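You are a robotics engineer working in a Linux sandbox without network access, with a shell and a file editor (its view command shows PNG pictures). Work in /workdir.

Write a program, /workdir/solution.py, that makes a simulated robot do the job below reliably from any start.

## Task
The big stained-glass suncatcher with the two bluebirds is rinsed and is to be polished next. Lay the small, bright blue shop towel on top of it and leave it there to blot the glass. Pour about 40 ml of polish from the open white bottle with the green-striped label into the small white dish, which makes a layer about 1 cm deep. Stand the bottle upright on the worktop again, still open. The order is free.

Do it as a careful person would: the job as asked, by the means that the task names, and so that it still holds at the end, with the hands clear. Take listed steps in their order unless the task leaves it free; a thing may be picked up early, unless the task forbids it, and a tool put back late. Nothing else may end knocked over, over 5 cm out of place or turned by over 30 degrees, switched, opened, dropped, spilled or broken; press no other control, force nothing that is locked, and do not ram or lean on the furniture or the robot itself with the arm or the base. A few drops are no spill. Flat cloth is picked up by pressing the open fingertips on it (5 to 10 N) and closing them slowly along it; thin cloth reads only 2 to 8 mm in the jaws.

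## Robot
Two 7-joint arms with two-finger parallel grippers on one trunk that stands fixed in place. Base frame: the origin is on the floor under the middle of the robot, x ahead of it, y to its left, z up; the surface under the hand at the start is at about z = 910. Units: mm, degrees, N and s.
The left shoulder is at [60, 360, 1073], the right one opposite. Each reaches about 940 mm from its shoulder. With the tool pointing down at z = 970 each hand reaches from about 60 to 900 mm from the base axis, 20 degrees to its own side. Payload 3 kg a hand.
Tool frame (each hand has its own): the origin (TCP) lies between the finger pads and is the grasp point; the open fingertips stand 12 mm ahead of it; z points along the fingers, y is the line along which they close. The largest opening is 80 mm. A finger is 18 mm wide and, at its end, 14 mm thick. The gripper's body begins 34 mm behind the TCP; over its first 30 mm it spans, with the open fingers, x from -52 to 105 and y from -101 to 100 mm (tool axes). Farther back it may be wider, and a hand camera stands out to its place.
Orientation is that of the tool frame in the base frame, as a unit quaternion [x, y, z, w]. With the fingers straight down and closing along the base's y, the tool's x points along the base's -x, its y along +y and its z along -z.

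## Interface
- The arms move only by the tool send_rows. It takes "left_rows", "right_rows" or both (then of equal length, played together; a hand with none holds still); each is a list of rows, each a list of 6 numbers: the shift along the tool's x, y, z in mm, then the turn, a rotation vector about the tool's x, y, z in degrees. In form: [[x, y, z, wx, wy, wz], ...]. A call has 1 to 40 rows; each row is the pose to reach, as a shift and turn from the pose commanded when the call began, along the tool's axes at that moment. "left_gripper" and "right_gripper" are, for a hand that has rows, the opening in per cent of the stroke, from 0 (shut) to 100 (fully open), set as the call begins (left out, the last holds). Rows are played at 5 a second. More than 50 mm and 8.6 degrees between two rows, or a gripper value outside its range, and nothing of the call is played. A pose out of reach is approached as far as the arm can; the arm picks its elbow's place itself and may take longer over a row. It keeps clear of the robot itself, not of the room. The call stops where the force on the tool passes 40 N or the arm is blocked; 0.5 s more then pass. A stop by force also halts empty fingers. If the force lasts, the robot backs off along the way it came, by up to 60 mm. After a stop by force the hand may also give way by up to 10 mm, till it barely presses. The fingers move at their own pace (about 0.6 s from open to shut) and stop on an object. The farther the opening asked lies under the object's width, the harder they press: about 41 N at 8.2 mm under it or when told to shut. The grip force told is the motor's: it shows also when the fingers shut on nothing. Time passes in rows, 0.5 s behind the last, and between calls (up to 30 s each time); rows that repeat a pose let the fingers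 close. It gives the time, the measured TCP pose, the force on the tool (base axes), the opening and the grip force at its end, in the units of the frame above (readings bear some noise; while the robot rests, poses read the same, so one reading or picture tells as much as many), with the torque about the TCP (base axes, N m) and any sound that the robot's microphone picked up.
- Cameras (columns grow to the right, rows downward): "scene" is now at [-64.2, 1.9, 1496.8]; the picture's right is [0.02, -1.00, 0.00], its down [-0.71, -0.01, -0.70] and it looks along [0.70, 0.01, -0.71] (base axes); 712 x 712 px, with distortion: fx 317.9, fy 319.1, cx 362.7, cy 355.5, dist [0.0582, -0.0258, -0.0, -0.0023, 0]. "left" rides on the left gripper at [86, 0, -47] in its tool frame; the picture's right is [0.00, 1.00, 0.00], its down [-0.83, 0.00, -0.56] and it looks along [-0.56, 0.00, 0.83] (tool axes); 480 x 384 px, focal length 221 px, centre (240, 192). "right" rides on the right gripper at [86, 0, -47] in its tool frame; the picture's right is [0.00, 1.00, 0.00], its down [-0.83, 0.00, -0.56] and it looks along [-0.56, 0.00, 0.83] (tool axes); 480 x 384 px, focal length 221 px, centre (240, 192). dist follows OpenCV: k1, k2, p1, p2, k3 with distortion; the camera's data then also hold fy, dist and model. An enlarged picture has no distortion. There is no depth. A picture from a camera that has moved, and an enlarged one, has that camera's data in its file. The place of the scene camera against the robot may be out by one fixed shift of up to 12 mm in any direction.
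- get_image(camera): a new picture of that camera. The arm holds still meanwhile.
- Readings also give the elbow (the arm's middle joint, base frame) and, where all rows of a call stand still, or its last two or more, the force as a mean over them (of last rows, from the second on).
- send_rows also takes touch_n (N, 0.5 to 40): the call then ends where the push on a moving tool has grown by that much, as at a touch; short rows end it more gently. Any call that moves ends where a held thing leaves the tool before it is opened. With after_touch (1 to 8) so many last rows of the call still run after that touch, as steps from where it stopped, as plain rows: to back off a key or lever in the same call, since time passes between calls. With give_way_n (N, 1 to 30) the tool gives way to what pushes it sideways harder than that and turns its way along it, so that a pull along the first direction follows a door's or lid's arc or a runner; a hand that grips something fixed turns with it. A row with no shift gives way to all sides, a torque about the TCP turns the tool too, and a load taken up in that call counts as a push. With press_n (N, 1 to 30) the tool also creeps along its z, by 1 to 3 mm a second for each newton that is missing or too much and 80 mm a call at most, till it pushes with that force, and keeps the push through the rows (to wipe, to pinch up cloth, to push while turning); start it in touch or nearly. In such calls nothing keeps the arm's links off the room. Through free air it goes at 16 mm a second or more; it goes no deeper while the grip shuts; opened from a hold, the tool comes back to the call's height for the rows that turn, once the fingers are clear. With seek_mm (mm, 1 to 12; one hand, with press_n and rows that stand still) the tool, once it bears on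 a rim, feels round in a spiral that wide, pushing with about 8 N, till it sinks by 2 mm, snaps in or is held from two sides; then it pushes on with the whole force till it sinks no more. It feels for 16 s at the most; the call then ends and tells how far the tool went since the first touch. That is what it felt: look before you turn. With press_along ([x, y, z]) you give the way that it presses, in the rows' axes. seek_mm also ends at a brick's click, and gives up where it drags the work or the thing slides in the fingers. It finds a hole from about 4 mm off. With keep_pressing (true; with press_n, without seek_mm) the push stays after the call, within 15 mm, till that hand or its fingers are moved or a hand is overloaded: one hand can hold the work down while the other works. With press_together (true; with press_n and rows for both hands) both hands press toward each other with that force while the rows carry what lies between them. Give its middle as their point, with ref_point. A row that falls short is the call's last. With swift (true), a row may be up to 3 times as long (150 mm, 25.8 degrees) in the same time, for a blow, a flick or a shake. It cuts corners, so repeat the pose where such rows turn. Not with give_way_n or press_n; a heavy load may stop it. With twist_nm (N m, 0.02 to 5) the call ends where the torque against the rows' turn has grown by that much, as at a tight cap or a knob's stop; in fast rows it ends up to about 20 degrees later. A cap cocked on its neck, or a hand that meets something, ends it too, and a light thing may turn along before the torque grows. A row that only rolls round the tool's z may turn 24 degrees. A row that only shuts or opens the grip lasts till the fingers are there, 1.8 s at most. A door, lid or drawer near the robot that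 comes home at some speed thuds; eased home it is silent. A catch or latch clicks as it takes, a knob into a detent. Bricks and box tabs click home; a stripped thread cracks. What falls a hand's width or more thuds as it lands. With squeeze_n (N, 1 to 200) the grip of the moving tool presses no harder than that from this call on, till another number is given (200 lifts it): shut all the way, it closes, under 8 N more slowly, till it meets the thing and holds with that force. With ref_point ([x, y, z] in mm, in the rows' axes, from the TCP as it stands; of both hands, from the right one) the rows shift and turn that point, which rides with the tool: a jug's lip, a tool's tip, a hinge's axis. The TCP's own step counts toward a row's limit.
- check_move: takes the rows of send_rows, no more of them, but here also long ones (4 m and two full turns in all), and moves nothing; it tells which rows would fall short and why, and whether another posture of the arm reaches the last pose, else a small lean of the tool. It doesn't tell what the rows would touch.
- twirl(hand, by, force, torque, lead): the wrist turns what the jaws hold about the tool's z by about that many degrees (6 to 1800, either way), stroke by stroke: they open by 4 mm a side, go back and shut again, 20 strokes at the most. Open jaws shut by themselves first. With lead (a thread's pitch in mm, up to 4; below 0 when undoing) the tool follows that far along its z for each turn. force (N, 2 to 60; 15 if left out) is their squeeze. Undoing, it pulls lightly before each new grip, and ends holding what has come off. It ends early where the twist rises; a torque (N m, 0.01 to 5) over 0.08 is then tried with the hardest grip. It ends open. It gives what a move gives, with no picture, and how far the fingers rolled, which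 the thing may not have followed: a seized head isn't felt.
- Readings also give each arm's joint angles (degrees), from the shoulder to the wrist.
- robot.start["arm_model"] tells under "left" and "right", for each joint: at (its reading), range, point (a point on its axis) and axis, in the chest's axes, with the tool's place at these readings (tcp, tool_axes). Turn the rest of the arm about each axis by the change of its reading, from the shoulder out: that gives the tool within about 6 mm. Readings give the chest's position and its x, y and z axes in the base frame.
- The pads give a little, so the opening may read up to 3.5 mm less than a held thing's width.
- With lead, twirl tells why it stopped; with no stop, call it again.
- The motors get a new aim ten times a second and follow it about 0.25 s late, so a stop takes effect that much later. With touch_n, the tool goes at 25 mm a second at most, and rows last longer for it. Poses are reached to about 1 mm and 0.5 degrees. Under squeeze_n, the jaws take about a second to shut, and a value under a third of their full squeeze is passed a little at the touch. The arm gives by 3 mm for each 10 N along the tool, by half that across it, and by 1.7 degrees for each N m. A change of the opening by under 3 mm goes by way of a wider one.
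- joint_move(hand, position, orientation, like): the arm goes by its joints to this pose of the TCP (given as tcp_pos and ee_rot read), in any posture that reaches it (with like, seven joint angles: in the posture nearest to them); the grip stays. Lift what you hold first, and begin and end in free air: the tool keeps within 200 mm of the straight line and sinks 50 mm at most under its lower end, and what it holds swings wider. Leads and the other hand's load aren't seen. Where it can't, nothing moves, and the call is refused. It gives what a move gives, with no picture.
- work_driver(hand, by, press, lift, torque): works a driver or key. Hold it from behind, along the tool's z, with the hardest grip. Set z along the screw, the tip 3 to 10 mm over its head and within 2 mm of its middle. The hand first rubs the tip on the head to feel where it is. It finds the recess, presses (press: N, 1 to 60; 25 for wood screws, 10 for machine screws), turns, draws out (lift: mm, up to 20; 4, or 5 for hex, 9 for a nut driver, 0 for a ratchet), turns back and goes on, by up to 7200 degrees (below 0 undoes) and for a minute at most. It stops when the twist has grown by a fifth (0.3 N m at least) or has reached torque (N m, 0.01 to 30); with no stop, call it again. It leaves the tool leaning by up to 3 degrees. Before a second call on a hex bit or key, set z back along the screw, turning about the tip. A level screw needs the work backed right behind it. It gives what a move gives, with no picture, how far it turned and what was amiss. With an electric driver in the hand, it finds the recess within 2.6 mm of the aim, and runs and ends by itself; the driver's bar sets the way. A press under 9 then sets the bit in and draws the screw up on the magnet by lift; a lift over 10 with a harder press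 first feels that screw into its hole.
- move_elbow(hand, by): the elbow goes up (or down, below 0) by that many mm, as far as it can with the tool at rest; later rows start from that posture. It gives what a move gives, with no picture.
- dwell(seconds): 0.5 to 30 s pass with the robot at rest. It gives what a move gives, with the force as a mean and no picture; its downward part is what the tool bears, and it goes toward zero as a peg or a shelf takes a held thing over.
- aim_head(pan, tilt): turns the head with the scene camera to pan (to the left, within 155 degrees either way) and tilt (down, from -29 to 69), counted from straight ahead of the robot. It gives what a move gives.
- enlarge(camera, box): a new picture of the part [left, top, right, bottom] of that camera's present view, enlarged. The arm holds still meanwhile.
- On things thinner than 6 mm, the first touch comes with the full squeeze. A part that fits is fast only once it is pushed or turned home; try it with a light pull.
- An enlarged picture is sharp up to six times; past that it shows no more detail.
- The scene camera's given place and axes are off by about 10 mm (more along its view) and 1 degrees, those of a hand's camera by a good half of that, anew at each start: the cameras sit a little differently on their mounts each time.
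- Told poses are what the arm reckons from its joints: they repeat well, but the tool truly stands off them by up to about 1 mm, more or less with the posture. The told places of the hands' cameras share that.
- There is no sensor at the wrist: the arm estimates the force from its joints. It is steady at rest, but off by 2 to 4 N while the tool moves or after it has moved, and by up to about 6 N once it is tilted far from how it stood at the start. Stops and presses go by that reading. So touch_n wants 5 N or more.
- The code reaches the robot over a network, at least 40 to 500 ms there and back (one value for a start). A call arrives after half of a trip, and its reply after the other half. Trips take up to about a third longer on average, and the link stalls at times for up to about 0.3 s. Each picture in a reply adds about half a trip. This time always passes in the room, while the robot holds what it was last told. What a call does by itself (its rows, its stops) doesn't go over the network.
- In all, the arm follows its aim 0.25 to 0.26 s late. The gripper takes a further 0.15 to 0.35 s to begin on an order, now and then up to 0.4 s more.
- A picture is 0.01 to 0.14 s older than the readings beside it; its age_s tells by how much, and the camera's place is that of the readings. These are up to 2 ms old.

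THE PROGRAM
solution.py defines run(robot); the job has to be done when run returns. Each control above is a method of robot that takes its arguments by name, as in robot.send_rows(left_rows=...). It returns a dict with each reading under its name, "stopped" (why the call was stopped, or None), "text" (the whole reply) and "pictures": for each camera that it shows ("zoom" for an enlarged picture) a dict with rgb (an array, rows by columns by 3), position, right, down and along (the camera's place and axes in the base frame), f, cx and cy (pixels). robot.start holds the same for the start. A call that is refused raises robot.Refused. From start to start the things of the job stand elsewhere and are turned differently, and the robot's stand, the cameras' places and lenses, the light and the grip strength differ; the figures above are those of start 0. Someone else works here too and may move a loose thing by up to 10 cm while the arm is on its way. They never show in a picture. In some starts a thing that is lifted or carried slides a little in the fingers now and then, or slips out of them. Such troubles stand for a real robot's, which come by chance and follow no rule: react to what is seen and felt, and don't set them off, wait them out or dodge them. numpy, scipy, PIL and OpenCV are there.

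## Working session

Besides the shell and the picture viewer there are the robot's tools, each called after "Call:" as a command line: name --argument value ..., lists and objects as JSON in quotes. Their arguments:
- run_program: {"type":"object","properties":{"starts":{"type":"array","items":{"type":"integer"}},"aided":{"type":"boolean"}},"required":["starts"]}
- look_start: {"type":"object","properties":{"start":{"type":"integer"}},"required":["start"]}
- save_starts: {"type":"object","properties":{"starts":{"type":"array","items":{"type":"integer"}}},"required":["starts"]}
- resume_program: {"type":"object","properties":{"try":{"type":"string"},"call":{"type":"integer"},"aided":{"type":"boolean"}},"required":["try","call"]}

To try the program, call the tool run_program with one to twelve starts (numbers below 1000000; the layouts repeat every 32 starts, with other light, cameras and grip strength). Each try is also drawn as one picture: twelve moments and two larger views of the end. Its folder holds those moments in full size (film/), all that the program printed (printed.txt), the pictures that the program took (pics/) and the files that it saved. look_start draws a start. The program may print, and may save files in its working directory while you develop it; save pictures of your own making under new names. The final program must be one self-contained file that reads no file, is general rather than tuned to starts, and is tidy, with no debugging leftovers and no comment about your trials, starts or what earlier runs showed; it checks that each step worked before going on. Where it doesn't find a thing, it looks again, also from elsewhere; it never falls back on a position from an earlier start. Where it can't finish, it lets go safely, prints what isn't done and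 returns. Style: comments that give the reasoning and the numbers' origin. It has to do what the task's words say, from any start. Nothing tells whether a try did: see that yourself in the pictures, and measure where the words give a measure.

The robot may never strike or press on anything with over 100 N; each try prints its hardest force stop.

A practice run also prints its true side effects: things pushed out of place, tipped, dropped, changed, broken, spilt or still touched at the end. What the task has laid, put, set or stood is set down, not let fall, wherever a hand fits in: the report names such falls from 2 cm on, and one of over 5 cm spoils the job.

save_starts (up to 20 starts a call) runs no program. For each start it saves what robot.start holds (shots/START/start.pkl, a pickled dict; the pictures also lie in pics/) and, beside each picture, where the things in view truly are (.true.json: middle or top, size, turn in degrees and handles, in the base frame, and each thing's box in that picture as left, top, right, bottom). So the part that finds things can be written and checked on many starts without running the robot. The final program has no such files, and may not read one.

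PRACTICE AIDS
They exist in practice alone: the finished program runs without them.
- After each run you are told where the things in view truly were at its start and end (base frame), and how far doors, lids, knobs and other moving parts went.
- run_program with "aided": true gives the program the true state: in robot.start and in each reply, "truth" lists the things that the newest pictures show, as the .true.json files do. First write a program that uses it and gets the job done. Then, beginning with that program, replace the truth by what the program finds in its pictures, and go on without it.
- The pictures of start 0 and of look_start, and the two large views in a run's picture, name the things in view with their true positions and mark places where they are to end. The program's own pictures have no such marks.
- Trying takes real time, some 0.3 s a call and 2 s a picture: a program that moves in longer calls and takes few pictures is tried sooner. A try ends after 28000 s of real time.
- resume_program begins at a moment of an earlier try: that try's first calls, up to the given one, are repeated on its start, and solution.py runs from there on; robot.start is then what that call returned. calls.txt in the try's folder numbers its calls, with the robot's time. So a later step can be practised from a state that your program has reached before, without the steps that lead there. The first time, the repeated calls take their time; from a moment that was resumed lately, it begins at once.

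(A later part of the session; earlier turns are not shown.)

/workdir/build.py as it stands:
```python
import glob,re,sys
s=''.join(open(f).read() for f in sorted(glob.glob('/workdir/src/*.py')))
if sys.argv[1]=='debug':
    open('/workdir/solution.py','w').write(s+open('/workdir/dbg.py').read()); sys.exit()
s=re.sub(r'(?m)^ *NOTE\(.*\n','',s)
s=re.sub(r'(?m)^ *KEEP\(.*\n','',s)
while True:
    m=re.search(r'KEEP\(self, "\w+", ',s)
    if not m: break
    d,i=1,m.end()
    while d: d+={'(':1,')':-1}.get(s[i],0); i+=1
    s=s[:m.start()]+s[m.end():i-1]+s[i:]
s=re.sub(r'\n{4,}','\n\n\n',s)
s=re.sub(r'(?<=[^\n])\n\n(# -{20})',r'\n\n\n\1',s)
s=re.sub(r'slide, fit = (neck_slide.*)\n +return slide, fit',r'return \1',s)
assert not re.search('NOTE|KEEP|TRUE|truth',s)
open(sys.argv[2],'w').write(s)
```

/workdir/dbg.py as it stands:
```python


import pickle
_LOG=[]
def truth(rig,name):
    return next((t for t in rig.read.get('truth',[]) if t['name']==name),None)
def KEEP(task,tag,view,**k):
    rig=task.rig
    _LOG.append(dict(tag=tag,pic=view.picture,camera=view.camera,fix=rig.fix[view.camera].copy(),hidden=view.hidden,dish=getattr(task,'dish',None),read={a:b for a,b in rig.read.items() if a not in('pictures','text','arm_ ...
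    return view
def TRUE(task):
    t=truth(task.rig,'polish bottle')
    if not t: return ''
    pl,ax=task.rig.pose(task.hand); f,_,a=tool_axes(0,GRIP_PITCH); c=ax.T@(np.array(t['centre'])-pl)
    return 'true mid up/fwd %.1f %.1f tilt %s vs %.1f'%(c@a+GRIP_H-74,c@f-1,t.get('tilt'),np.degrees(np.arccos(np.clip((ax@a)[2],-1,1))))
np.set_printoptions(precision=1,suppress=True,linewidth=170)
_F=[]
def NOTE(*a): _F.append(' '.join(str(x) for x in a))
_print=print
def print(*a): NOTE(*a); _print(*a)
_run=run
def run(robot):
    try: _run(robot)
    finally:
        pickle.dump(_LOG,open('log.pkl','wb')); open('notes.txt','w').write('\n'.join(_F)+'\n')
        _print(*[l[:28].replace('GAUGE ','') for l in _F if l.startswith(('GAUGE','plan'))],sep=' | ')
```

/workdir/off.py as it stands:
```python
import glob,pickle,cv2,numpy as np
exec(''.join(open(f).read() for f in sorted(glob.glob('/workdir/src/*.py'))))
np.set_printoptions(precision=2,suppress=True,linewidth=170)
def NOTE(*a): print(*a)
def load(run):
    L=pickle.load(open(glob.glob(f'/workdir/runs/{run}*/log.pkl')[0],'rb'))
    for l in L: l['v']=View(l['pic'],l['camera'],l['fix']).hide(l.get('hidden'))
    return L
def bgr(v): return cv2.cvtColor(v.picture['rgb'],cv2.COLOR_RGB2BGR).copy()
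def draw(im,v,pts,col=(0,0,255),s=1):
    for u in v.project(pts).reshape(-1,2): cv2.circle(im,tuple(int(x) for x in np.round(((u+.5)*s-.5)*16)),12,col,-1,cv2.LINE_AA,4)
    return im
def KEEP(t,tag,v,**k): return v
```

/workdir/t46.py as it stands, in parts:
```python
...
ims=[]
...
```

Call:
run_program --starts '[192,194,196,198,199,200,203,204,206,207]'

```text
start 192: the program ran to its end; ended at 285 s after 220 calls; force stops 0; side effects: none; picture: runs/035_start192/film.png
truly, at the start (base frame, mm): shop towel middle [911.0, -14.0, 919.0], its own corners [[841.0, 64.0, 916.0], [846.0, -98.0, 922.0], [984.0, -76.0, 937.0], [981.0, 60.0, 925.0]], 82% lying open; bluebird suncatcher middle [713.0, -232.0, 923.0], turned -88.0 degrees; polish bottle middle [405.0, 330.0, 984.0], turned -76.0 degrees; polish dish middle [423.0, 234.0, 933.0], turned 7.0 degrees; granite worktop top [629.0, 573.0, 910.0], turned -90.0 degrees; polish bottle cap middle [400.0, 0.0, 918.0], turned -90.0 degrees; stained paper towel middle [690.0, 332.0, 911.0], its own corners [[554.0, 450.0, 910.0], [548.0, 222.0, 910.0], [826.0, 214.0, 911.0], [832.0, 442.0, 910.0]], 100% lying open; mixer tap spout middle [752.0, -425.0, 1188.0], turned to 0.0 degrees (shut 0.0, open 60.0); heart suncatcher middle [593.0, 520.0, 912.0], turned -82.0 degrees; stained paper towel middle [685.0, 95.0, 911.0], its own corners [[543.0, 205.0, 910.0], [549.0, -22.0, 911.0], [827.0, -15.0, 912.0], [821.0, 212.0, 911.0]], 100% lying open; fresh paper towel middle [877.0, -150.0, 1393.0], its own corners [[859.0, -37.0, 1289.0], [858.0, -263.0, 1289.0], [945.0, -263.0, 1446.0], [945.0, -37.0, 1446.0]], 42% lying open
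truly, at the end (base frame, mm): shop towel middle [709.0, -224.0, 933.0], its own corners [[630.0, -162.0, 947.0], [645.0, -295.0, 934.0], [784.0, -292.0, 929.0], [770.0, -147.0, 944.0]], 76% lying open; bluebird suncatcher middle [713.0, -232.0, 923.0], turned -88.0 degrees; polish bottle middle [404.0, 330.0, 984.0], turned -76.0 degrees; polish dish middle [423.0, 234.0, 933.0], turned 7.0 degrees; granite worktop top [629.0, 573.0, 910.0], turned -90.0 degrees; bottle cap middle [536.0, -758.0, 939.0], turned -152.0 degrees; mixer tap spout middle [752.0, -425.0, 1188.0], turned to 0.0 degrees (shut 0.0, open 60.0)
truly, parts that move: mixer tap spout turns from 0 (shut) to 60 (open) degrees: 0 at the start, 0 to 0 on the way, 0 at the end; towel unit drawer slides from 0 (shut) to 475 (open) mm: 0 at the start, 0 to 0 on the way, 0 at the end; tap lever turns from 0 (shut) to 40 (open) degrees: 0 at the start, 0 to 0 on the way, 0 at the end; supply unit drawer slides from 0 (shut) to 475 (open) mm: 0 at the start, 0 to 0 on the way, 0 at the end
Done: pouring the polish and standing the bottle up again
Done: laying the towel on the suncatcher
The dish holds about 38 ml.
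plan 0.9 left -135.0 -135.0  | 0.0 | at 82.1 True | 0.0 | at 86.8 True | 32.0 | at 87.4 True | 37.8

start 194: the program ran to its end; ended at 328 s after 260 calls; force stops 0; side effects: none; picture: runs/035_start194/film.png
truly, at the start (base frame, mm): shop towel middle [861.0, -14.0, 919.0], its own corners [[791.0, 64.0, 916.0], [796.0, -98.0, 922.0], [934.0, -77.0, 937.0], [931.0, 60.0, 925.0]], 82% lying open; bluebird suncatcher middle [663.0, -232.0, 923.0], turned -88.0 degrees; polish bottle middle [296.0, 161.0, 984.0], turned 11.0 degrees; polish dish middle [292.0, 304.0, 933.0], turned -162.0 degrees; granite worktop top [580.0, 572.0, 910.0], turned -90.0 degrees; fresh paper towel middle [827.0, -150.0, 1393.0], its own corners [[809.0, -37.0, 1289.0], [808.0, -263.0, 1289.0], [895.0, -263.0, 1446.0], [895.0, -37.0, 1446.0]], 42% lying open; stained paper towel middle [640.0, 332.0, 911.0], its own corners [[504.0, 450.0, 910.0], [498.0, 222.0, 910.0], [776.0, 214.0, 911.0], [782.0, 442.0, 910.0]], 100% lying open; diamond suncatcher middle [923.0, 280.0, 1434.0], turned -90.0 degrees; patina bottle cap middle [885.0, 363.0, 1053.0], turned -100.0 degrees; polish bottle cap middle [350.0, 0.0, 918.0], turned -90.0 degrees; mixer tap spout middle [702.0, -425.0, 1188.0], turned to 0.0 degrees (shut 0.0, open 60.0); heart suncatcher middle [543.0, 520.0, 912.0], turned -82.0 degrees; star suncatcher middle [697.0, 523.0, 912.0], turned -76.0 degrees
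truly, at the end (base frame, mm): shop towel middle [657.0, -224.0, 934.0], its own corners [[573.0, -166.0, 940.0], [596.0, -296.0, 934.0], [735.0, -288.0, 928.0], [710.0, -142.0, 945.0]], 76% lying open; bluebird suncatcher middle [663.0, -232.0, 923.0], turned -88.0 degrees; polish bottle middle [297.0, 161.0, 984.0], turned 1.0 degrees; polish dish middle [292.0, 304.0, 933.0], turned -162.0 degrees; granite worktop top [580.0, 572.0, 910.0], turned -90.0 degrees; mixer tap spout middle [702.0, -425.0, 1188.0], turned to 0.0 degrees (shut 0.0, open 60.0); bottle cap middle [486.0, -758.0, 939.0], turned -152.0 degrees
truly, parts that move: mixer tap spout turns from 0 (shut) to 60 (open) degrees: 0 at the start, 0 to 0 on the way, 0 at the end; towel unit drawer slides from 0 (shut) to 475 (open) mm: 0 at the start, 0 to 0 on the way, 0 at the end; tap lever turns from 0 (shut) to 40 (open) degrees: 0 at the start, 0 to 0 on the way, 0 at the end; supply unit drawer slides from 0 (shut) to 475 (open) mm: 0 at the start, 0 to 0 on the way, 0 at the end
The bottle slid in the fingers; gripping it anew.
The bottle slid in the fingers; gripping it anew.
Done: pouring the polish and standing the bottle up again
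Done: laying the towel on the suncatcher
The dish holds about 46 ml.
plan 0.66 right 165.0 165.0  | 0.0 | at 81.8 True | 0.0 | at 86.5 True | 27.2 | at 87.7 True | 33.5 | at 88.3 True | 46.1

start 196: the program ran to its end; ended at 368 s after 257 calls; force stops 0; side effects: none; picture: runs/035_start196/film.png
truly, at the start (base frame, mm): shop towel middle [911.0, 36.0, 919.0], its own corners [[841.0, 114.0, 916.0], [846.0, -48.0, 922.0], [984.0, -26.0, 937.0], [981.0, 110.0, 925.0]], 82% lying open; bluebird suncatcher middle [713.0, -182.0, 923.0], turned -88.0 degrees; polish bottle middle [339.0, 167.0, 984.0], turned -2.0 degrees; polish dish middle [462.0, 682.0, 933.0], turned 160.0 degrees; granite worktop top [629.0, 622.0, 910.0], turned -90.0 degrees; polish bottle cap middle [400.0, 50.0, 918.0], turned -90.0 degrees; fresh paper towel middle [877.0, -100.0, 1393.0], its own corners [[859.0, 13.0, 1289.0], [858.0, -213.0, 1289.0], [945.0, -213.0, 1446.0], [945.0, 13.0, 1446.0]], 42% lying open; stained paper towel middle [685.0, 145.0, 911.0], its own corners [[543.0, 255.0, 910.0], [549.0, 28.0, 911.0], [827.0, 35.0, 912.0], [821.0, 262.0, 911.0]], 100% lying open; heart suncatcher middle [593.0, 570.0, 912.0], turned -82.0 degrees
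truly, at the end (base frame, mm): shop towel middle [706.0, -182.0, 934.0], its own corners [[622.0, -124.0, 941.0], [644.0, -252.0, 932.0], [783.0, -249.0, 927.0], [760.0, -101.0, 944.0]], 77% lying open; bluebird suncatcher middle [713.0, -182.0, 923.0], turned -88.0 degrees; polish bottle middle [340.0, 167.0, 984.0], turned -1.0 degrees; polish dish middle [462.0, 682.0, 933.0], turned 160.0 degrees; granite worktop top [629.0, 622.0, 910.0], turned -90.0 degrees; bottle cap middle [536.0, -708.0, 939.0], turned -152.0 degrees
truly, parts that move: towel unit drawer slides from 0 (shut) to 475 (open) mm: 0 at the start, 0 to 0 on the way, 0 at the end; mixer tap spout turns from 0 (shut) to 60 (open) degrees: 0 at the start, 0 to 0 on the way, 0 at the end; tap lever turns from 0 (shut) to 40 (open) degrees: 0 at the start, 0 to 0 on the way, 0 at the end; supply unit drawer slides from 0 (shut) to 475 (open) mm: 0 at the start, 0 to 0 on the way, 0 at the end
Done: pouring the polish and standing the bottle up again
Done: laying the towel on the suncatcher
The dish holds about 38 ml.
plan 1.2 left 105.0 105.0 [  | 0.0 | at 82.2 True | 0.0 | at 86.5 True | 27.7 | at 87.7 True | 37.8

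start 198: the program ran to its end; ended at 253 s after 197 calls; force stops 0; side effects: none; picture: runs/035_start198/film.png
truly, at the start (base frame, mm): shop towel middle [911.0, -14.0, 919.0], its own corners [[841.0, 64.0, 916.0], [846.0, -98.0, 922.0], [984.0, -77.0, 937.0], [981.0, 60.0, 925.0]], 82% lying open; bluebird suncatcher middle [713.0, -232.0, 923.0], turned -88.0 degrees; polish bottle middle [471.0, 107.0, 984.0], turned 137.0 degrees; polish dish middle [348.0, 244.0, 933.0], turned -37.0 degrees; granite worktop top [630.0, 572.0, 910.0], turned -90.0 degrees; fresh paper towel middle [877.0, -150.0, 1393.0], its own corners [[859.0, -37.0, 1289.0], [858.0, -263.0, 1289.0], [945.0, -263.0, 1446.0], [945.0, -37.0, 1446.0]], 42% lying open; mixer tap spout middle [752.0, -425.0, 1188.0], turned to 0.0 degrees (shut 0.0, open 60.0); stained paper towel middle [690.0, 332.0, 911.0], its own corners [[554.0, 449.0, 910.0], [548.0, 222.0, 910.0], [826.0, 214.0, 911.0], [832.0, 442.0, 910.0]], 100% lying open; polish bottle cap middle [400.0, 0.0, 918.0], turned -90.0 degrees; heart suncatcher middle [593.0, 520.0, 912.0], turned -82.0 degrees
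truly, at the end (base frame, mm): shop towel middle [707.0, -229.0, 933.0], its own corners [[629.0, -164.0, 943.0], [644.0, -301.0, 930.0], [783.0, -293.0, 924.0], [769.0, -154.0, 944.0]], 76% lying open; bluebird suncatcher middle [713.0, -232.0, 923.0], turned -88.0 degrees; polish bottle middle [473.0, 107.0, 984.0], turned 137.0 degrees; polish dish middle [348.0, 244.0, 933.0], turned -37.0 degrees; granite worktop top [630.0, 572.0, 910.0], turned -90.0 degrees; bottle cap middle [536.0, -758.0, 939.0], turned -152.0 degrees; mixer tap spout middle [752.0, -425.0, 1188.0], turned to 0.0 degrees (shut 0.0, open 60.0)
truly, parts that move: mixer tap spout turns from 0 (shut) to 60 (open) degrees: 0 at the start, 0 to 0 on the way, 0 at the end; towel unit drawer slides from 0 (shut) to 475 (open) mm: 0 at the start, 0 to 0 on the way, 0 at the end; tap lever turns from 0 (shut) to 40 (open) degrees: 0 at the start, 0 to 0 on the way, 0 at the end; supply unit drawer slides from 0 (shut) to 475 (open) mm: 0 at the start, 0 to 0 on the way, 0 at the end
Done: pouring the polish and standing the bottle up again
Done: laying the towel on the suncatcher
The dish holds about 42 ml.
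plan 1.14 right 114.0 150.0  | 0.0 | at 82.4 True | 0.5 | at 87.1 True | 29.1 | at 88.6 True | 42.2

start 199: the program ran to its end; ended at 334 s after 196 calls; force stops 0; side effects: none; picture: runs/035_start199/film.png
truly, at the start (base frame, mm): shop towel middle [911.0, -114.0, 919.0], its own corners [[841.0, -36.0, 916.0], [846.0, -198.0, 922.0], [984.0, -177.0, 937.0], [981.0, -40.0, 925.0]], 82% lying open; bluebird suncatcher middle [713.0, -332.0, 923.0], turned -88.0 degrees; polish bottle middle [338.0, 108.0, 984.0], turned 153.0 degrees; polish dish middle [331.0, 337.0, 933.0], turned 180.0 degrees; granite worktop top [630.0, 472.0, 910.0], turned -90.0 degrees; polish bottle cap middle [400.0, -100.0, 918.0], turned -90.0 degrees; stained paper towel middle [690.0, 232.0, 911.0], its own corners [[554.0, 349.0, 910.0], [548.0, 122.0, 910.0], [826.0, 114.0, 911.0], [832.0, 342.0, 910.0]], 100% lying open; heart suncatcher middle [593.0, 420.0, 912.0], turned -82.0 degrees; star suncatcher middle [747.0, 423.0, 912.0], turned -76.0 degrees; stained paper towel middle [685.0, -5.0, 911.0], its own corners [[543.0, 105.0, 910.0], [549.0, -122.0, 911.0], [827.0, -115.0, 912.0], [821.0, 112.0, 911.0]], 100% lying open; leaf suncatcher middle [619.0, 534.0, 912.0], turned -96.0 degrees; mixer tap spout middle [752.0, -525.0, 1188.0], turned to 0.0 degrees (shut 0.0, open 60.0); fresh paper towel middle [877.0, -250.0, 1393.0], its own corners [[858.0, -137.0, 1289.0], [858.0, -363.0, 1289.0], [945.0, -363.0, 1446.0], [945.0, -137.0, 1446.0]], 42% lying open; patina bottle cap middle [935.0, 110.0, 1053.0], turned -100.0 degrees
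truly, at the end (base frame, mm): shop towel middle [707.0, -327.0, 933.0], its own corners [[629.0, -262.0, 945.0], [644.0, -399.0, 934.0], [783.0, -395.0, 927.0], [768.0, -250.0, 945.0]], 78% lying open; bluebird suncatcher middle [713.0, -332.0, 923.0], turned -88.0 degrees; polish bottle middle [336.0, 109.0, 984.0], turned 153.0 degrees; polish dish middle [331.0, 337.0, 933.0], turned 180.0 degrees; granite worktop top [630.0, 472.0, 910.0], turned -90.0 degrees; mixer tap spout middle [752.0, -525.0, 1188.0], turned to 0.0 degrees (shut 0.0, open 60.0)
truly, parts that move: mixer tap spout turns from 0 (shut) to 60 (open) degrees: 0 at the start, 0 to 0 on the way, 0 at the end; towel unit drawer slides from 0 (shut) to 475 (open) mm: 0 at the start, 0 to 0 on the way, 0 at the end; supply unit drawer slides from 0 (shut) to 475 (open) mm: 0 at the start, 0 to 0 on the way, 0 at the end; tap lever turns from 0 (shut) to 40 (open) degrees: 0 at the start, 0 to 0 on the way, 0 at the end
Done: pouring the polish and standing the bottle up again
Done: laying the towel on the suncatcher
The dish holds about 41 ml.
plan 0.81 right 150.0 150.0  | 0.0 | at 81.6 True | 0.0 | at 86.2 True | 18.4 | at 88.8 True | 40.8

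start 200: the program ran to its end; ended at 278 s after 233 calls; force stops 0; side effects: none; picture: runs/035_start200/film.png
truly, at the start (base frame, mm): shop towel middle [911.0, -14.0, 919.0], its own corners [[841.0, 64.0, 916.0], [846.0, -98.0, 922.0], [984.0, -76.0, 937.0], [981.0, 60.0, 925.0]], 82% lying open; bluebird suncatcher middle [713.0, -232.0, 923.0], turned -88.0 degrees; polish bottle middle [324.0, -9.0, 984.0], turned -145.0 degrees; polish dish middle [321.0, 181.0, 933.0], turned 147.0 degrees; granite worktop top [629.0, 573.0, 910.0], turned -90.0 degrees; mixer tap spout middle [752.0, -425.0, 1188.0], turned to 0.0 degrees (shut 0.0, open 60.0); fresh paper towel middle [877.0, -150.0, 1393.0], its own corners [[859.0, -37.0, 1289.0], [858.0, -263.0, 1289.0], [945.0, -263.0, 1446.0], [945.0, -37.0, 1446.0]], 42% lying open; stained paper towel middle [690.0, 332.0, 911.0], its own corners [[554.0, 450.0, 910.0], [548.0, 222.0, 910.0], [826.0, 214.0, 911.0], [832.0, 442.0, 910.0]], 100% lying open; stained paper towel middle [685.0, 95.0, 911.0], its own corners [[543.0, 205.0, 910.0], [549.0, -22.0, 911.0], [827.0, -15.0, 912.0], [821.0, 212.0, 911.0]], 100% lying open; polish bottle cap middle [400.0, 0.0, 918.0], turned -90.0 degrees; tap lever middle [840.0, -485.0, 989.0], turned to 0.0 degrees (shut 0.0, open 40.0); heart suncatcher middle [593.0, 520.0, 912.0], turned -82.0 degrees
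truly, at the end (base frame, mm): shop towel middle [708.0, -234.0, 933.0], its own corners [[628.0, -171.0, 942.0], [642.0, -298.0, 931.0], [781.0, -308.0, 927.0], [767.0, -157.0, 943.0]], 76% lying open; bluebird suncatcher middle [713.0, -232.0, 923.0], turned -88.0 degrees; polish bottle middle [325.0, -10.0, 984.0], turned -145.0 degrees; polish dish middle [321.0, 181.0, 933.0], turned 147.0 degrees; granite worktop top [629.0, 573.0, 910.0], turned -90.0 degrees; bottle cap middle [536.0, -758.0, 939.0], turned -152.0 degrees; mixer tap spout middle [752.0, -425.0, 1188.0], turned to 0.0 degrees (shut 0.0, open 60.0)
truly, parts that move: mixer tap spout turns from 0 (shut) to 60 (open) degrees: 0 at the start, 0 to 0 on the way, 0 at the end; tap lever turns from 0 (shut) to 40 (open) degrees: 0 at the start, 0 to 0 on the way, 0 at the end; towel unit drawer slides from 0 (shut) to 475 (open) mm: 0 at the start, 0 to 0 on the way, 0 at the end; supply unit drawer slides from 0 (shut) to 475 (open) mm: 0 at the start, 0 to 0 on the way, 0 at the end
The bottle slid in the fingers; gripping it anew.
Done: pouring the polish and standing the bottle up again
Done: laying the towel on the suncatcher
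The dish holds about 40 ml.
plan 1.2 right 165.0 165.0 [ | 0.5 | at 81.7 True | 1.0 | at 86.0 True | 22.8 | at 87.9 True | 39.8

start 203: the program ran to its end; ended at 378 s after 283 calls; force stops 0; side effects: none; picture: runs/035_start203/film.png
truly, at the start (base frame, mm): shop towel middle [911.0, -14.0, 919.0], its own corners [[841.0, 64.0, 916.0], [846.0, -98.0, 922.0], [984.0, -77.0, 937.0], [981.0, 60.0, 925.0]], 82% lying open; bluebird suncatcher middle [713.0, -232.0, 923.0], turned -88.0 degrees; polish bottle middle [455.0, 115.0, 984.0], turned 114.0 degrees; polish dish middle [389.0, 241.0, 933.0], turned -98.0 degrees; granite worktop top [630.0, 572.0, 910.0], turned -90.0 degrees; mixer tap spout middle [752.0, -425.0, 1188.0], turned to 0.0 degrees (shut 0.0, open 60.0); polish bottle cap middle [400.0, 0.0, 918.0], turned -90.0 degrees; fresh paper towel middle [877.0, -150.0, 1393.0], its own corners [[859.0, -37.0, 1289.0], [858.0, -263.0, 1289.0], [945.0, -263.0, 1446.0], [945.0, -37.0, 1446.0]], 42% lying open; stained paper towel middle [690.0, 332.0, 911.0], its own corners [[554.0, 449.0, 910.0], [548.0, 222.0, 910.0], [826.0, 214.0, 911.0], [832.0, 442.0, 910.0]], 100% lying open
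truly, at the end (base frame, mm): shop towel middle [705.0, -227.0, 934.0], its own corners [[622.0, -168.0, 940.0], [644.0, -300.0, 934.0], [784.0, -290.0, 926.0], [760.0, -146.0, 944.0]], 77% lying open; bluebird suncatcher middle [713.0, -232.0, 923.0], turned -88.0 degrees; polish bottle middle [455.0, 113.0, 984.0], turned 102.0 degrees; polish dish middle [389.0, 241.0, 933.0], turned -98.0 degrees; granite worktop top [630.0, 572.0, 910.0], turned -90.0 degrees; bottle cap middle [536.0, -758.0, 939.0], turned -152.0 degrees; mixer tap spout middle [752.0, -425.0, 1188.0], turned to 0.0 degrees (shut 0.0, open 60.0)
truly, parts that move: mixer tap spout turns from 0 (shut) to 60 (open) degrees: 0 at the start, 0 to 0 on the way, 0 at the end; towel unit drawer slides from 0 (shut) to 475 (open) mm: 0 at the start, 0 to 0 on the way, 0 at the end; tap lever turns from 0 (shut) to 40 (open) degrees: 0 at the start, 0 to 0 on the way, 0 at the end; supply unit drawer slides from 0 (shut) to 475 (open) mm: 0 at the start, 0 to 0 on the way, 0 at the end
The bottle slid in the fingers; gripping it anew.
Done: pouring the polish and standing the bottle up again
Done: laying the towel on the suncatcher
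The dish holds about 44 ml.
plan 1.08 right 117.0 135.0  | 2.9 | at 81.7 True | 2.4 | at 74.3 False | 2.4 | at 86.1 True | 28.1 | at 86.0 True | 28.1 | at 83.3 False | 28.1 | at 83.2 False | 28.6 | at 75.1 False | 27.7 | at 87.3 True | 44.2

start 204: the program ran to its end; ended at 393 s after 264 calls; force stops 0; side effects: none; picture: runs/035_start204/film.png
truly, at the start (base frame, mm): shop towel middle [911.0, -14.0, 919.0], its own corners [[841.0, 64.0, 916.0], [846.0, -98.0, 922.0], [984.0, -77.0, 937.0], [981.0, 60.0, 925.0]], 82% lying open; bluebird suncatcher middle [713.0, -232.0, 923.0], turned -88.0 degrees; polish bottle middle [360.0, 59.0, 984.0], turned 11.0 degrees; polish dish middle [460.0, 319.0, 933.0], turned -4.0 degrees; granite worktop top [630.0, 572.0, 910.0], turned -90.0 degrees; mixer tap spout middle [752.0, -425.0, 1188.0], turned to 0.0 degrees (shut 0.0, open 60.0); fresh paper towel middle [877.0, -150.0, 1393.0], its own corners [[859.0, -37.0, 1289.0], [858.0, -263.0, 1289.0], [945.0, -263.0, 1446.0], [945.0, -37.0, 1446.0]], 42% lying open; tap lever middle [840.0, -485.0, 989.0], turned to 0.0 degrees (shut 0.0, open 40.0); stained paper towel middle [690.0, 332.0, 911.0], its own corners [[554.0, 449.0, 910.0], [548.0, 222.0, 910.0], [826.0, 214.0, 911.0], [832.0, 442.0, 910.0]], 100% lying open; stained paper towel middle [685.0, 95.0, 911.0], its own corners [[543.0, 205.0, 910.0], [549.0, -22.0, 911.0], [827.0, -15.0, 912.0], [821.0, 212.0, 911.0]], 100% lying open; polish bottle cap middle [400.0, 0.0, 918.0], turned -90.0 degrees; heart suncatcher middle [593.0, 520.0, 912.0], turned -82.0 degrees
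truly, at the end (base frame, mm): shop towel middle [711.0, -223.0, 933.0], its own corners [[637.0, -154.0, 946.0], [643.0, -293.0, 933.0], [783.0, -295.0, 927.0], [777.0, -150.0, 944.0]], 78% lying open; bluebird suncatcher middle [713.0, -232.0, 923.0], turned -88.0 degrees; polish bottle middle [360.0, 60.0, 984.0], turned 9.0 degrees; polish dish middle [460.0, 319.0, 933.0], turned -4.0 degrees; granite worktop top [630.0, 572.0, 910.0], turned -90.0 degrees; bottle cap middle [536.0, -758.0, 939.0], turned -152.0 degrees; mixer tap spout middle [752.0, -425.0, 1188.0], turned to 0.0 degrees (shut 0.0, open 60.0)
truly, parts that move: mixer tap spout turns from 0 (shut) to 60 (open) degrees: 0 at the start, 0 to 0 on the way, 0 at the end; tap lever turns from 0 (shut) to 40 (open) degrees: 0 at the start, 0 to 0 on the way, 0 at the end; towel unit drawer slides from 0 (shut) to 475 (open) mm: 0 at the start, 0 to 0 on the way, 0 at the end; supply unit drawer slides from 0 (shut) to 475 (open) mm: 0 at the start, 0 to 0 on the way, 0 at the end
The bottle slid in the fingers; gripping it anew.
Done: pouring the polish and standing the bottle up again
Done: laying the towel on the suncatcher
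The dish holds about 41 ml.
plan 0.97 left 102.0 120.0 [ | 0.0 | at 81.9 True | 0.0 | at 86.6 True | 28.1 | at 88.1 True | 41.2

start 206: the program ran to its end; ended at 279 s after 228 calls; force stops 0; side effects: none; picture: runs/035_start206/film.png
truly, at the start (base frame, mm): shop towel middle [911.0, -114.0, 919.0], its own corners [[841.0, -36.0, 916.0], [846.0, -198.0, 922.0], [984.0, -177.0, 937.0], [981.0, -40.0, 925.0]], 82% lying open; bluebird suncatcher middle [713.0, -332.0, 923.0], turned -88.0 degrees; polish bottle middle [376.0, -9.0, 984.0], turned 74.0 degrees; polish dish middle [313.0, 344.0, 933.0], turned -177.0 degrees; granite worktop top [630.0, 472.0, 910.0], turned -90.0 degrees; fresh paper towel middle [877.0, -250.0, 1393.0], its own corners [[858.0, -137.0, 1289.0], [858.0, -363.0, 1289.0], [945.0, -363.0, 1446.0], [945.0, -137.0, 1446.0]], 42% lying open; heart suncatcher middle [593.0, 420.0, 912.0], turned -82.0 degrees; polish bottle cap middle [400.0, -100.0, 918.0], turned -90.0 degrees; stained paper towel middle [685.0, -5.0, 911.0], its own corners [[543.0, 105.0, 910.0], [549.0, -122.0, 911.0], [827.0, -115.0, 912.0], [821.0, 112.0, 911.0]], 100% lying open; stained paper towel middle [690.0, 232.0, 911.0], its own corners [[554.0, 349.0, 910.0], [548.0, 122.0, 910.0], [826.0, 114.0, 911.0], [832.0, 342.0, 910.0]], 100% lying open; mixer tap spout middle [752.0, -525.0, 1188.0], turned to 0.0 degrees (shut 0.0, open 60.0); leaf suncatcher middle [619.0, 534.0, 912.0], turned -96.0 degrees; star suncatcher middle [747.0, 423.0, 912.0], turned -76.0 degrees
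truly, at the end (base frame, mm): shop towel middle [706.0, -329.0, 933.0], its own corners [[622.0, -272.0, 939.0], [647.0, -402.0, 932.0], [786.0, -391.0, 926.0], [759.0, -247.0, 944.0]], 76% lying open; bluebird suncatcher middle [713.0, -332.0, 923.0], turned -88.0 degrees; polish bottle middle [377.0, -10.0, 984.0], turned 74.0 degrees; polish dish middle [313.0, 344.0, 933.0], turned -177.0 degrees; granite worktop top [630.0, 472.0, 910.0], turned -90.0 degrees; mixer tap spout middle [752.0, -525.0, 1188.0], turned to 0.0 degrees (shut 0.0, open 60.0)
truly, parts that move: mixer tap spout turns from 0 (shut) to 60 (open) degrees: 0 at the start, 0 to 0 on the way, 0 at the end; towel unit drawer slides from 0 (shut) to 475 (open) mm: 0 at the start, 0 to 0 on the way, 0 at the end; supply unit drawer slides from 0 (shut) to 475 (open) mm: 0 at the start, 0 to 0 on the way, 0 at the end; tap lever turns from 0 (shut) to 40 (open) degrees: 0 at the start, 0 to 0 on the way, 0 at the end
Done: pouring the polish and standing the bottle up again
Done: laying the towel on the suncatcher
The dish holds about 40 ml.
plan 0.59 right 168.0 150.0  | 0.5 | at 81.8 True | 0.0 | at 86.6 True | 27.7 | at 87.9 True | 40.3

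start 207: the program ran to its end; ended at 370 s after 277 calls; force stops 0; side effects: none; picture: runs/035_start207/film.png
truly, at the start (base frame, mm): shop towel middle [911.0, -14.0, 919.0], its own corners [[841.0, 64.0, 916.0], [846.0, -98.0, 922.0], [984.0, -77.0, 937.0], [981.0, 60.0, 925.0]], 82% lying open; bluebird suncatcher middle [713.0, -232.0, 923.0], turned -88.0 degrees; polish bottle middle [349.0, 141.0, 984.0], turned 100.0 degrees; polish dish middle [357.0, 321.0, 933.0], turned 58.0 degrees; granite worktop top [630.0, 572.0, 910.0], turned -90.0 degrees; mixer tap spout middle [752.0, -425.0, 1188.0], turned to 0.0 degrees (shut 0.0, open 60.0); fresh paper towel middle [877.0, -150.0, 1393.0], its own corners [[859.0, -37.0, 1289.0], [858.0, -263.0, 1289.0], [945.0, -263.0, 1446.0], [945.0, -37.0, 1446.0]], 42% lying open; stained paper towel middle [690.0, 332.0, 911.0], its own corners [[554.0, 449.0, 910.0], [548.0, 222.0, 910.0], [826.0, 214.0, 911.0], [832.0, 442.0, 910.0]], 100% lying open; heart suncatcher middle [593.0, 520.0, 912.0], turned -82.0 degrees; stained paper towel middle [685.0, 95.0, 911.0], its own corners [[543.0, 205.0, 910.0], [549.0, -22.0, 911.0], [827.0, -15.0, 912.0], [821.0, 212.0, 911.0]], 100% lying open; polish bottle cap middle [400.0, 0.0, 918.0], turned -90.0 degrees; star suncatcher middle [747.0, 523.0, 912.0], turned -76.0 degrees; tap lever middle [840.0, -485.0, 989.0], turned to 0.0 degrees (shut 0.0, open 40.0); leaf suncatcher middle [619.0, 634.0, 912.0], turned -96.0 degrees
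truly, at the end (base frame, mm): shop towel middle [707.0, -232.0, 934.0], its own corners [[627.0, -169.0, 939.0], [644.0, -303.0, 935.0], [783.0, -298.0, 929.0], [766.0, -155.0, 943.0]], 77% lying open; bluebird suncatcher middle [713.0, -232.0, 923.0], turned -88.0 degrees; polish bottle middle [348.0, 141.0, 984.0], turned 105.0 degrees; polish dish middle [357.0, 321.0, 933.0], turned 58.0 degrees; granite worktop top [630.0, 572.0, 910.0], turned -90.0 degrees; bottle cap middle [536.0, -758.0, 939.0], turned -152.0 degrees; mixer tap spout middle [752.0, -425.0, 1188.0], turned to 0.0 degrees (shut 0.0, open 60.0)
truly, parts that move: mixer tap spout turns from 0 (shut) to 60 (open) degrees: 0 at the start, 0 to 0 on the way, 0 at the end; tap lever turns from 0 (shut) to 40 (open) degrees: 0 at the start, 0 to 0 on the way, 0 at the end; towel unit drawer slides from 0 (shut) to 475 (open) mm: 0 at the start, 0 to 0 on the way, 0 at the end; supply unit drawer slides from 0 (shut) to 475 (open) mm: 0 at the start, 0 to 0 on the way, 0 at the end
The bottle slid in the fingers; gripping it anew.
The bottle slid in the fingers; gripping it anew.
Done: pouring the polish and standing the bottle up again
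Done: laying the towel on the suncatcher
The dish holds about 41 ml.
plan 0.97 right 150.0 150.0  | 0.0 | at 82.1 True | 0.0 | at 72.2 False | 0.0 | at 81.9 True | 0.0 | at 86.5 True | 21.3 | at 88.9 True | 40.8
```

```bash
cd /workdir && sed -n '/^plan/,$p' runs/035_start203/notes.txt | grep -vE "^(sight|below)" | tr '\n' ';' | sed 's/ring //g; s/  */ /g'; echo; python - <<'E'
from off import *
L=load('035_start203'); ims=[]; prev=None
k=[i for i,l in enumerate(L) if l['tag'] in('ring','gauge')]
N=[float(x.split()[1]) for x in open('runs/035_start203/notes.txt') if x.startswith('ring')]
j=0
for a,b in zip(k,k[1:]):
    if L[b]['tag']=='ring':
        if N[j]<0.8: ims.append(np.vstack([bgr(L[a]['v'])[130:350,130:350],bgr(L[b]['v'])[130:350,130:350]]))
        j+=1
cv2.imwrite('v/holds.png',cv2.resize(np.hstack(ims),None,fx=1.3,fy=1.3))
E
```

```text
plan 1.08 right 117.0 135.0 [ 59.3 3.8 -38.1 108.6 76.2 90.4 67.4];last look [455. 114.6 910. ] 0.75243205;slide [-0.9 -0.4 0.5] 0.77 51.3 ;slide [-0.9 -0.6 -0.1] 0.75 51.3 ;slide [-0.5 -0.3 0.2] 0.8 51.3 ;slide [-0.6 -0.5 0.9] 0.78 51.3 ;GAUGE 2.9;0.99;1.0;0.99;1.0;1.0;0.99;0.99;0.99;1.0;0.99;GAUGE at 81.7 True;slide [-0.7 -0.3 -0.7] 0.78 51.3 ;GAUGE 2.4;0.37;GAUGE at 74.3 False;slide [-1.1 -2.2 -1.6] 0.75 51.1 ;GAUGE 2.4;1.0;0.99;1.0;0.99;1.0;1.0;1.0;0.99;0.99;1.0;GAUGE at 86.1 True;slide [-0.9 -0.8 0.6] 0.78 50.6 ;GAUGE 28.1;0.99;0.99;0.99;1.0;1.0;1.0;0.99;1.0;1.0;0.99;GAUGE at 86.0 True;slide [-1.4 -0.6 0.1] 0.79 50.6 ;GAUGE 28.1;0.99;0.99;0.51;GAUGE at 83.3 False;slide [-1.6 0.8 1.9] 0.8 50.6 ;GAUGE 28.1;0.99;0.99;0.51;GAUGE at 83.2 False;slide [-1.9 2.6 4.1] 0.78 50.6 ;slide [-2.5 2. 4.3] 0.77 50.6 ;The bottle slid in the fingers; gripping it anew.;down 1.1 [-2.0, 2.0, -2.3] ;last look [453.4 175.1 910. ] 0.74568444;slide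 [-0.4 -0.3 0.4] 0.78 50.6 ;slide [ 0. -0.3 0.1] 0.8 50.6 ;slide [-0.4 -0.2 -0.1] 0.77 50.6 ;GAUGE 28.6;0.51;GAUGE at 75.1 False;slide [ 0. 0.1 -2.1] 0.79 49.9 ;GAUGE 27.7;0.96;0.99;1.0;0.99;1.0;1.0;1.0;1.0;0.99;1.0;GAUGE at 87.3 True;slide [-0.1 0. -1.8] 0.78 49.9 ;GAUGE 44.2;slide [-0.3 -0.5 -1.6] 0.78 49.9 ;slide [-0.6 -0. -1.3] 0.75 49.9 ;down 0.4 [-0.5, 1.4, -3.8] ;Done: pouthe polish and standing the bottle up again;heart None;done? [ 721.4 -229.3 925. ] 19996.0 [ 701.6 -232.9 925. ];Done: laying the towel on the suncatcher;The dish holds about 44 ml.;
```

View /workdir/v/holds.png

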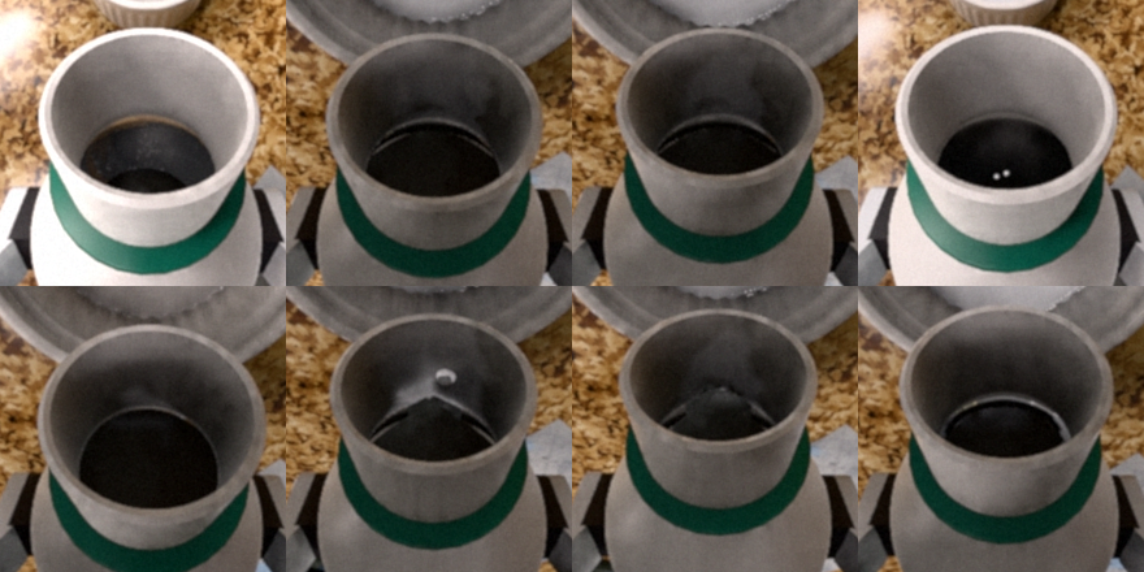

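```bash
cd /workdir && python build.py final solution.py && cp solution.py v/final_b.py && python -m pyflakes solution.py 2>&1 | head; python -c "import ast;ast.parse(open('/workdir/solution.py').read())"; wc -l solution.py; awk 'length>120' solution.py | wc -l; grep -niE "start [0-9]|trial|earlier|debug|open\(|pickle|json" solution.py; sed -n '/# ---- putting it back/,$p' solution.py
```

```text
python3.13: No module named pyflakes
1287 solution.py
0
    # ---- putting it back

    def put_back(self):
        """Stand the bottle where it stood, if the way there still holds."""
        try:
            if self.strayed is None:
                if self.tilt > 0:
                    self.tilt_to(0)
                self.carry_to(0.0)
                self.holds_firmly()
                self.stand()
        except Trouble as why:
            print(f"On the way back: {why}.")
        if self.hold:
            self.stand_nearby()

    def stand_nearby(self):
        """Stand the bottle at the first place round its present share of the way that is within
        reach, no nearer to the worktop's edge, clear of the dish and felt to be level. At last it
        goes down wherever it is, which is better than holding on."""
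        rig, hand, azimuth = self.rig, self.hand, self.azimuth()
        dishes = [self.dish] if self.strayed is None else [self.dish, self.strayed]
        place, axes = self.pose_at(self.share, 0)
        middle = place + axes @ self.hold.foot
        for foot in (middle, *(middle + circle(45, 8)), *(middle + circle(90, 12))):
            goal = self.hold.upright(foot, azimuth)
            way = [rig.pose(hand)] + straight(rig.pose(hand), goal, 10, 3)
            way_out = [self.hold.station(foot, azimuth, *station) for station in STATIONS[::-1]]
            if (foot[0] >= min(middle[0], 330) and all(self.hold.clears(way, dish) for dish in dishes)
                    and rig.reachable(hand, [goal] + way_out)):
                rig.move(hand, goal, mm=10, deg=3)
                self.holds_firmly()
                if self.stand() is not None:
                    return
        if self.stand(within=np.inf) is None:
            raise Trouble("no place was found to stand the bottle")

    def withdraw(self):
        """Put the bottle down, draw the open fingers off it level, and rise as they came. They
        first go up by 10 mm, which takes the gripper's body over the height of the dish's rim."""
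        rig, hand = self.rig, self.hand
        if self.hold:
            self.put_back()
        if self.station is not None:
            rig.grip(hand, 100)
            place, axes = rig.pose(hand)
            back, up = STATIONS[0]
            lifted = clear = place + 10 * UP
            if self.tilt == 0:
                clear = lifted - (back - STATIONS[self.station][0]) * heading(self.azimuth())
            self.station = 0                         # should this fall short, the hand next only rises
            rig.move(hand, (lifted, axes), (clear, axes), mm=15)
            self.station = None
            rig.move(hand, (at_height(clear, TOP + GRIP_H + up), axes))

    def attempt(self):
        self.check_supply()
        self.share = self.tilt = 0.0
        self.strayed = None
        self.choose_way()
        self.rig.grip(self.hand, 100)
        self.bottle = self.approach(self.bottle, 0)
        self.take(self.bottle)
        self.carry_to(1.0)
        self.secure()
        self.dose()


def persist(task, tries=6):
    """Work at a task until a fresh look shows it done, letting go and drawing back after each try."""
    for left in range(tries, -1, -1):
        try:
            task.withdraw()
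            if task.is_done():
                return True
            if left:
                task.attempt()
        except Trouble as why:
            print(f"While {task.NAME}: {why}.")
    return False


def run(robot):
    bench = Bench(robot)
    towel, polish = Blotting(bench), Pouring(bench)
    persist(towel)
    # The towel is looked at again at the end, since it has to stay where it is.
    for task in (polish, towel):
        print("Done:" if persist(task) else "NOT DONE:", task.NAME)
    print(f"The dish holds about {polish.poured:.0f} ml.")
    if polish.poured > 1.25 * polish.WANTED:
        print("NOT DONE: that is more polish than was asked for.")
    try:
        bench.park(*HANDS)
    except Trouble as why:
        print(f"While parking: {why}.")
```

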